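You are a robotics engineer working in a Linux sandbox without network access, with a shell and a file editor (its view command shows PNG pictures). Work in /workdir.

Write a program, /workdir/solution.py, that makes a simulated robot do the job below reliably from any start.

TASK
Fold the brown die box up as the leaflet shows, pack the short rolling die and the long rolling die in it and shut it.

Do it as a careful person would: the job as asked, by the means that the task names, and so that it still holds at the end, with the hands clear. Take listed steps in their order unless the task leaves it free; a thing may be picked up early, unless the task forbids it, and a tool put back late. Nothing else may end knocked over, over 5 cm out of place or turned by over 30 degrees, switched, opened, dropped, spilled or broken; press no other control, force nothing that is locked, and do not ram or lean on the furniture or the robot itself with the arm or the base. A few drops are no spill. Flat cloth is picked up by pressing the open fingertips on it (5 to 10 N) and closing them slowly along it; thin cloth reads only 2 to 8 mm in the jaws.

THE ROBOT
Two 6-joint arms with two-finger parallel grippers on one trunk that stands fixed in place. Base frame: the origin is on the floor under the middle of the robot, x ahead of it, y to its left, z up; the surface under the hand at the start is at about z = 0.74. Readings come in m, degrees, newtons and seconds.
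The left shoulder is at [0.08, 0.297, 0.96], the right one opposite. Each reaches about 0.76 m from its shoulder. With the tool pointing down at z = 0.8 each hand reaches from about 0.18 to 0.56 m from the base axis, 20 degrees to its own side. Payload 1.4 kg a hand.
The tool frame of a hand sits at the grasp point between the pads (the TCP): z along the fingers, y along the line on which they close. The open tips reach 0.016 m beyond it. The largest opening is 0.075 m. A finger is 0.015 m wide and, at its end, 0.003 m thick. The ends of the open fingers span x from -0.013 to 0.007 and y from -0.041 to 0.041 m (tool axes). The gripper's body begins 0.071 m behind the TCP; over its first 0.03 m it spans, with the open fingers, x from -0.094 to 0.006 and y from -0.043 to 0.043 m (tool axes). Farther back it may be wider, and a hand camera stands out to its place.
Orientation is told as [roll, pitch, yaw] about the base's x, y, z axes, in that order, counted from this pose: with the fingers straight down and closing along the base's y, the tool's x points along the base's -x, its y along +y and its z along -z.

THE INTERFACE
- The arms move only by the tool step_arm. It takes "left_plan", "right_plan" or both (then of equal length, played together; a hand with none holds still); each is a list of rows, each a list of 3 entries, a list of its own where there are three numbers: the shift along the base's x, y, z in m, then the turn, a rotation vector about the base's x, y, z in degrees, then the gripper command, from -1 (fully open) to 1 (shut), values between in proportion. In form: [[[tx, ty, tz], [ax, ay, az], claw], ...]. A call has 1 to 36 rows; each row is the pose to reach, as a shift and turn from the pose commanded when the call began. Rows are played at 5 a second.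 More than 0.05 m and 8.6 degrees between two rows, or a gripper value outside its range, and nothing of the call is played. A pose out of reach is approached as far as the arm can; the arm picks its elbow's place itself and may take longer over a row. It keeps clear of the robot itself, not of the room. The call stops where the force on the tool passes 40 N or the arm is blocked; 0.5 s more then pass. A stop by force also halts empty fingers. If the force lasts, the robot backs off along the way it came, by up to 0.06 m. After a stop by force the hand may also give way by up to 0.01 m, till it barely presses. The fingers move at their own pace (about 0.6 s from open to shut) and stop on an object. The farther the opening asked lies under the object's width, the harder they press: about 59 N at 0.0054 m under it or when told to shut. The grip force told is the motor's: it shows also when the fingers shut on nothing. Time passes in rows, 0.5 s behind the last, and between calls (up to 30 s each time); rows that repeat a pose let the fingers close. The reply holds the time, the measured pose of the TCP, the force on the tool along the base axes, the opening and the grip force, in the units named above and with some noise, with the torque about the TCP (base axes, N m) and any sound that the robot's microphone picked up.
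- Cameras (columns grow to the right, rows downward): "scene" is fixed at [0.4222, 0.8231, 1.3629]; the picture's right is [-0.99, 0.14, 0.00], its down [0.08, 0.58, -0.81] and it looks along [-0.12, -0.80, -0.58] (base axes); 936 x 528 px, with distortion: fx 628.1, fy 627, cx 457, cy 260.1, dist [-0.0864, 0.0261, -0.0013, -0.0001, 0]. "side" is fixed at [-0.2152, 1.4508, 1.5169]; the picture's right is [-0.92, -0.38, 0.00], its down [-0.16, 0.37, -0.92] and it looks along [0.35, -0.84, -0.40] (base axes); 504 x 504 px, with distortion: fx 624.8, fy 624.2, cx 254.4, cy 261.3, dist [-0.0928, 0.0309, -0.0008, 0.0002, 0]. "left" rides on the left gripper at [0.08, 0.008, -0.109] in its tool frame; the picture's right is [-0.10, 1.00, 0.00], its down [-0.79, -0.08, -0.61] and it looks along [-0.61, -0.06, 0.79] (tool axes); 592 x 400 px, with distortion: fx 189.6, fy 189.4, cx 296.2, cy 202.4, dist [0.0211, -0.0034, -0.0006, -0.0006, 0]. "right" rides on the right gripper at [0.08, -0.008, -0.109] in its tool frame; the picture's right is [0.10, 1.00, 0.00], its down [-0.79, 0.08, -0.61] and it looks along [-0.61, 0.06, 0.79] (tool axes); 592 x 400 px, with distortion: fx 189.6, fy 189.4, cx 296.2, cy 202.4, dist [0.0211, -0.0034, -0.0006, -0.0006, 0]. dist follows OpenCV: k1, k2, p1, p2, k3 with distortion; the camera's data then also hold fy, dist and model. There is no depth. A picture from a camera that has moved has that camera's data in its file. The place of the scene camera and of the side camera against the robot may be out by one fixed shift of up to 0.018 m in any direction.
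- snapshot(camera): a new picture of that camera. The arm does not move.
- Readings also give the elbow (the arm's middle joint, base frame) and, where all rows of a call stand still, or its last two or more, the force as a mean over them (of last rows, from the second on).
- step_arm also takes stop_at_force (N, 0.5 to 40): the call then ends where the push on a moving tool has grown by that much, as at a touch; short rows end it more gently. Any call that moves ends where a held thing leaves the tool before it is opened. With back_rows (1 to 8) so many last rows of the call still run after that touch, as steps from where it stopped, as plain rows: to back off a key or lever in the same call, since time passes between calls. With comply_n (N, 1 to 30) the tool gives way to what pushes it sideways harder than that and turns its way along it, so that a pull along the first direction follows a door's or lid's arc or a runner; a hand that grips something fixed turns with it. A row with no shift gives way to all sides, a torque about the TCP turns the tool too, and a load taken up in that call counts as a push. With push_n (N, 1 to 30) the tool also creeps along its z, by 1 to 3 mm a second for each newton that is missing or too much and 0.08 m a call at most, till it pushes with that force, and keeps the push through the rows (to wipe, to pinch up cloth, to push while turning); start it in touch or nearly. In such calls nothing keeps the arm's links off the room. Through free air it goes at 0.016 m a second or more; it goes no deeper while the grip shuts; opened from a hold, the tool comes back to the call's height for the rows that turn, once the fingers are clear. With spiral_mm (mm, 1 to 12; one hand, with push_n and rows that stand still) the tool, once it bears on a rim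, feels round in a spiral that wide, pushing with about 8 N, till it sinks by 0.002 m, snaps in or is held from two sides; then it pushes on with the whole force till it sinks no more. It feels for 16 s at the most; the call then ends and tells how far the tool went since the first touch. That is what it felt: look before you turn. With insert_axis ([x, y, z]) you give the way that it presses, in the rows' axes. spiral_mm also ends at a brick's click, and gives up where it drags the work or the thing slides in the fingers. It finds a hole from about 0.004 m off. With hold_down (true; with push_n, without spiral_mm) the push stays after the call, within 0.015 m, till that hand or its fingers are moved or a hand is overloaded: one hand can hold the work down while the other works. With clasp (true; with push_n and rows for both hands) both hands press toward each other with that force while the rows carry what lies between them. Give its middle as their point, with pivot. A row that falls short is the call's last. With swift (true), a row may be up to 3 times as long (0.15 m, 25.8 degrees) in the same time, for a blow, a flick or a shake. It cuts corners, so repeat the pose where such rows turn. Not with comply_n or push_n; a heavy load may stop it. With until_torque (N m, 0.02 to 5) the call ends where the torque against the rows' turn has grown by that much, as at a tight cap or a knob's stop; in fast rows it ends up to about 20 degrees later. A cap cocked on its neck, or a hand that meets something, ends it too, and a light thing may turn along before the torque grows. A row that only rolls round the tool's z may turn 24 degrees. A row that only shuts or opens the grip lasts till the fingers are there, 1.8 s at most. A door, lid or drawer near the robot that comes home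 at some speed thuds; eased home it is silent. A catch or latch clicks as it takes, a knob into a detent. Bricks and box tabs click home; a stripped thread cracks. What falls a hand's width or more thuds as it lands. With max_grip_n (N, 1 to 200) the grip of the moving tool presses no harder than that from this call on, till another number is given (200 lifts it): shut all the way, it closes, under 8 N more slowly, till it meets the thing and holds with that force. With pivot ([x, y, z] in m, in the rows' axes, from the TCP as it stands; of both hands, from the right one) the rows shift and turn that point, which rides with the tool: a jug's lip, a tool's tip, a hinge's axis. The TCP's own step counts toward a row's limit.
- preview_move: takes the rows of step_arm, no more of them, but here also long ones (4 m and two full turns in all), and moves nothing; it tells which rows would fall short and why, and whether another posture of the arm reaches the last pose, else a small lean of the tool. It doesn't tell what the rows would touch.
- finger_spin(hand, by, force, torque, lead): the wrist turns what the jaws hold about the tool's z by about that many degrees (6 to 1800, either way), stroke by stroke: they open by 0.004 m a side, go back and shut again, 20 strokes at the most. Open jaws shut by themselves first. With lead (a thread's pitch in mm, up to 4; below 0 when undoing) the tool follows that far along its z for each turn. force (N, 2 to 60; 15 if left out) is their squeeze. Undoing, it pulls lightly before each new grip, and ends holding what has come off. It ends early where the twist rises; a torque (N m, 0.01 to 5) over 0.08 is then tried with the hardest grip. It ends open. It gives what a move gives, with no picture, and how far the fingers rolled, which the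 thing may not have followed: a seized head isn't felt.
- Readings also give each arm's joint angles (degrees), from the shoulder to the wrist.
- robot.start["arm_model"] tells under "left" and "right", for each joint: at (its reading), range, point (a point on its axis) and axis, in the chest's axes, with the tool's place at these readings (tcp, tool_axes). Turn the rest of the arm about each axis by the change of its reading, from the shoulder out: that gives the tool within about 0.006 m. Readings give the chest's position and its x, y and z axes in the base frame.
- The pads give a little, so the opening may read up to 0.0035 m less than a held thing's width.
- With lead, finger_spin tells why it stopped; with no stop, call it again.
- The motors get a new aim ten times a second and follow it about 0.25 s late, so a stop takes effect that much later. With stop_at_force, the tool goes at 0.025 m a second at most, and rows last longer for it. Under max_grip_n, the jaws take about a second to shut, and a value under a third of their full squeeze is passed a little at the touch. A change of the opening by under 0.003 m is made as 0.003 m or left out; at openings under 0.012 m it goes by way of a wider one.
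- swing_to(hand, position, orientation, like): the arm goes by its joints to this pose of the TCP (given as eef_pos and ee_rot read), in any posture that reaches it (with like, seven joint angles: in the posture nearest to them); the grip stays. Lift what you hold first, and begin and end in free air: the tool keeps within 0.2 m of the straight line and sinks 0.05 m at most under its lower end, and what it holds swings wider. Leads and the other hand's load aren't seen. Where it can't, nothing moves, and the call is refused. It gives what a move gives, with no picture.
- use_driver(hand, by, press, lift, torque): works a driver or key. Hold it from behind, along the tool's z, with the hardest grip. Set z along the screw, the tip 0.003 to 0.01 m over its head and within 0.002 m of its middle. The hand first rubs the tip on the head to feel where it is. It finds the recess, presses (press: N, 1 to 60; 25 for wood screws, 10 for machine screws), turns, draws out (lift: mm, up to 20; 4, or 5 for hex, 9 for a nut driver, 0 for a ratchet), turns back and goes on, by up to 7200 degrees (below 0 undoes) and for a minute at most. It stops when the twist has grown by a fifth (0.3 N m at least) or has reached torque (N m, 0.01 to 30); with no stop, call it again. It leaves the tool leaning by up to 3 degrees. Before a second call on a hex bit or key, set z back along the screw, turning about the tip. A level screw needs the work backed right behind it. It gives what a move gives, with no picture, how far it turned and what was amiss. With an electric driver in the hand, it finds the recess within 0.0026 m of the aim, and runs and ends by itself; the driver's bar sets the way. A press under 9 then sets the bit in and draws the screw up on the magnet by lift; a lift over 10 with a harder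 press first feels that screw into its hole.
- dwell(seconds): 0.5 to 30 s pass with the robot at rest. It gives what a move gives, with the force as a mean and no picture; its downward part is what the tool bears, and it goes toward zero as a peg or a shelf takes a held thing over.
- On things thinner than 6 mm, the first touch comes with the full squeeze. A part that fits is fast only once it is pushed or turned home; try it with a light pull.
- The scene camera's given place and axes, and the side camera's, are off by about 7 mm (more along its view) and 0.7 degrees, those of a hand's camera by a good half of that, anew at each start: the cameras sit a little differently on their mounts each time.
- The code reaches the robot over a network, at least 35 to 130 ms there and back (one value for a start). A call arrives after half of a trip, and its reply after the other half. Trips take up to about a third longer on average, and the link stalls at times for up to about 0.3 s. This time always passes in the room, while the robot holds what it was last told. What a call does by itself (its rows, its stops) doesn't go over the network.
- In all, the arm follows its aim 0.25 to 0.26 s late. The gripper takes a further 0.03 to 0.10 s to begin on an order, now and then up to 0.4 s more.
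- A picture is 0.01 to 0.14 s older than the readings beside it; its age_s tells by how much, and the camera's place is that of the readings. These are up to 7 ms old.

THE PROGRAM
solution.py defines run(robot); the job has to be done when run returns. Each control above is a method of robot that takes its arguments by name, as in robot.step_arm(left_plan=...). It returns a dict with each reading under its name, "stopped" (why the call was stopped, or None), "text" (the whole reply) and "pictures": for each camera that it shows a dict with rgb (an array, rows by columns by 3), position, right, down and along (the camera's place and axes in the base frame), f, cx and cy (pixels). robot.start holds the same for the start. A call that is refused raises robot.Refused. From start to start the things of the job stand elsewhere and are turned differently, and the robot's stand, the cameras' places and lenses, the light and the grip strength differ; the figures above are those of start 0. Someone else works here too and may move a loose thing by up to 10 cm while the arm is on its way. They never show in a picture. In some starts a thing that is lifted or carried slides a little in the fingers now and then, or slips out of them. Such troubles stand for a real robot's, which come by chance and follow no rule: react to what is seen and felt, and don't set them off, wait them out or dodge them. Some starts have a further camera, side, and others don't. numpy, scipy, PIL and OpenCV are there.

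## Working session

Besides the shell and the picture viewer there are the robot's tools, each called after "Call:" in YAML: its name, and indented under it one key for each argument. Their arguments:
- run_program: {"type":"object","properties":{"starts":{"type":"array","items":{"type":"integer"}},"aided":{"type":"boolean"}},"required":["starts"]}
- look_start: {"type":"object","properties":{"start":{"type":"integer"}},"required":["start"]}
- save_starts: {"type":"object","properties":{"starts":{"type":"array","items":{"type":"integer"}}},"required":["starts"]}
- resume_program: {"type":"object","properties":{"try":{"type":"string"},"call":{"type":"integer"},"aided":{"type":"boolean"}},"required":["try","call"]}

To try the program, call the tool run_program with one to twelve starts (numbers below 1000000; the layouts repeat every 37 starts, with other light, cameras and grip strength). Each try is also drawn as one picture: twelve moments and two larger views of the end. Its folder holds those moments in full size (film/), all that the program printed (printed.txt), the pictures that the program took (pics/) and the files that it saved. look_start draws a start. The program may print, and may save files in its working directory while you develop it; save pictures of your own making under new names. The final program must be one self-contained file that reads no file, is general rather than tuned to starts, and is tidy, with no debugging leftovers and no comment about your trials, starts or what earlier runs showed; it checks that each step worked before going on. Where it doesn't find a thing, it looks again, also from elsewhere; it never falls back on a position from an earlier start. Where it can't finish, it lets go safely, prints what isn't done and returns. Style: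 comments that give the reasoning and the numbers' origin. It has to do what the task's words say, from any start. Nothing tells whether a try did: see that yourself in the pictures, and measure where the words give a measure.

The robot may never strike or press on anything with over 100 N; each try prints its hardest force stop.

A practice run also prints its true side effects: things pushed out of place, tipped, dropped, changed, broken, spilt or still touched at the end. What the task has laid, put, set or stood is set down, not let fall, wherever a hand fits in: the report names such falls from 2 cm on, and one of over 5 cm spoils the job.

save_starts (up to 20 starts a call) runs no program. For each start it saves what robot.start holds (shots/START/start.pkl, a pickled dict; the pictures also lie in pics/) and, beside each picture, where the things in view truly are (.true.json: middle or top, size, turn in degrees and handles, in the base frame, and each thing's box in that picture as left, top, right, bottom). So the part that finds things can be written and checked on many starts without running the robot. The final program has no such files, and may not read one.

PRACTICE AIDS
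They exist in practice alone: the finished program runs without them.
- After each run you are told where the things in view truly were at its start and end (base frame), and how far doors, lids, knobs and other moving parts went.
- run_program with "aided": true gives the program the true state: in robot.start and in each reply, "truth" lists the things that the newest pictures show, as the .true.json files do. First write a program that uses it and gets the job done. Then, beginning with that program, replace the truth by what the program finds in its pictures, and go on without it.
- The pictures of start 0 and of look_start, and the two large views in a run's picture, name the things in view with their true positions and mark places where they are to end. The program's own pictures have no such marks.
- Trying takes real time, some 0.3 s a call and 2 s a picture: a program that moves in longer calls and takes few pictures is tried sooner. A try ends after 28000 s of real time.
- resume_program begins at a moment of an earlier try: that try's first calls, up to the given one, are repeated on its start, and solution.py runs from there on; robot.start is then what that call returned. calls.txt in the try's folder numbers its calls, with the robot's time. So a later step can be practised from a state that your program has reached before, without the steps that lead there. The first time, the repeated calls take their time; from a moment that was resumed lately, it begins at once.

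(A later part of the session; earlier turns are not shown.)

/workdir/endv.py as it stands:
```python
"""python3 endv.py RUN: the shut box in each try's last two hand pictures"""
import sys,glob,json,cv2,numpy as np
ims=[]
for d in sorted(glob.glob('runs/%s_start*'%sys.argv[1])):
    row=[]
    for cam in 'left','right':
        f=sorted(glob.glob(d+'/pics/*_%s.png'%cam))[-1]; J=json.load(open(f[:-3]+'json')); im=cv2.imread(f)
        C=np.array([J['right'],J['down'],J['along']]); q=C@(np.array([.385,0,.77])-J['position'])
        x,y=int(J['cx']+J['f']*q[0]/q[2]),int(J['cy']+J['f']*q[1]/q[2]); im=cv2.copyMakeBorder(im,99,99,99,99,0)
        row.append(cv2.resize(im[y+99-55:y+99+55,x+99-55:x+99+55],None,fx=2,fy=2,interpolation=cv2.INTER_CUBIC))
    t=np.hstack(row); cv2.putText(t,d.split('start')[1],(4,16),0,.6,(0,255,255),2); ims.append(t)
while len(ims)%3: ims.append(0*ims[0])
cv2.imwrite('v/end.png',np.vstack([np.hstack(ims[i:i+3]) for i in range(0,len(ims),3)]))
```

```bash
cd /workdir && python3 endv.py 073 && cmp solution.py old/final_e.py && echo same && ls -la v/end.png && python3 -m py_compile solution.py && echo compiles
```

```text
same
-rw-r--r-- 1 agent agent 1474247 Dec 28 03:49 v/end.png
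compiles
```

View /workdir/v/end.png

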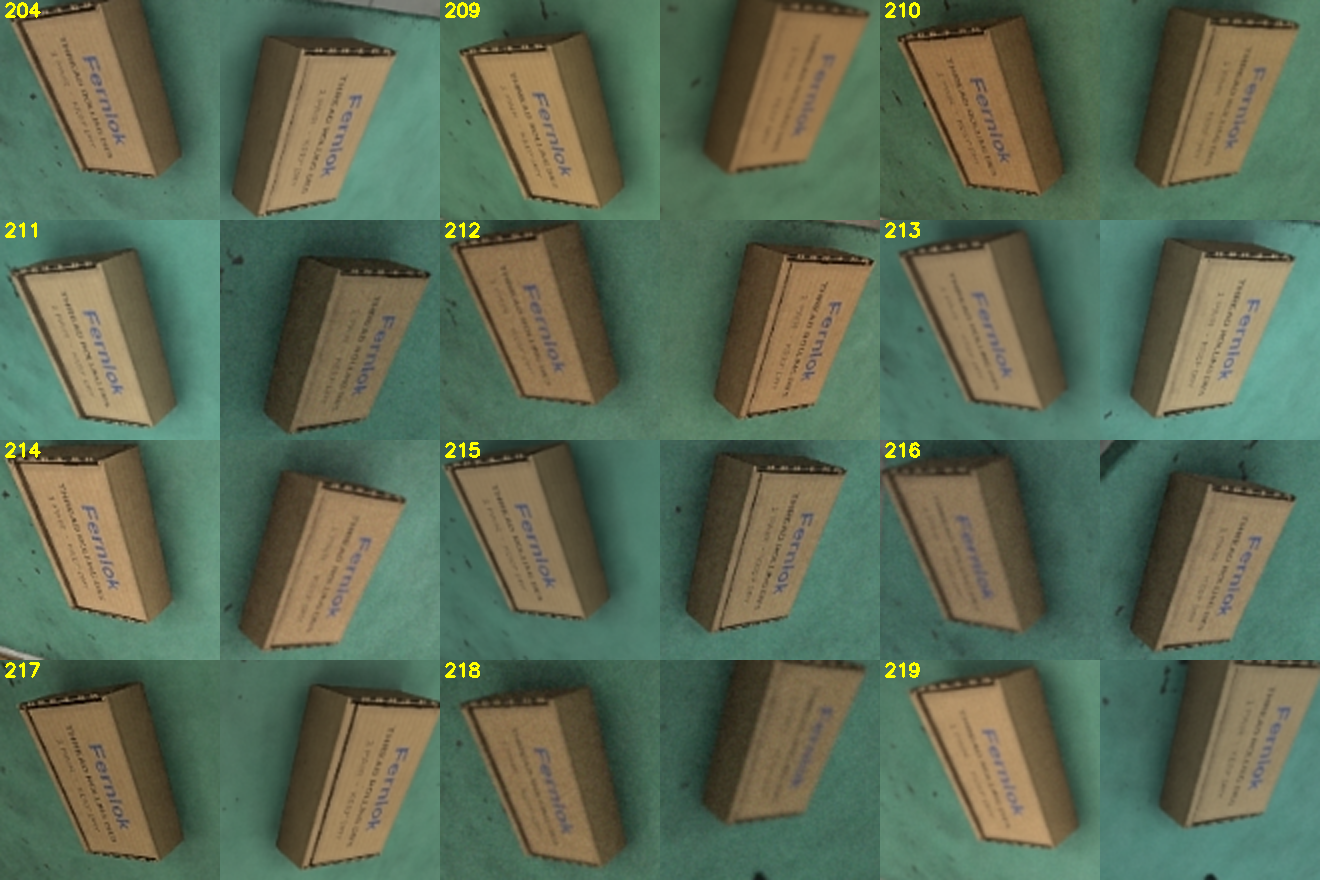

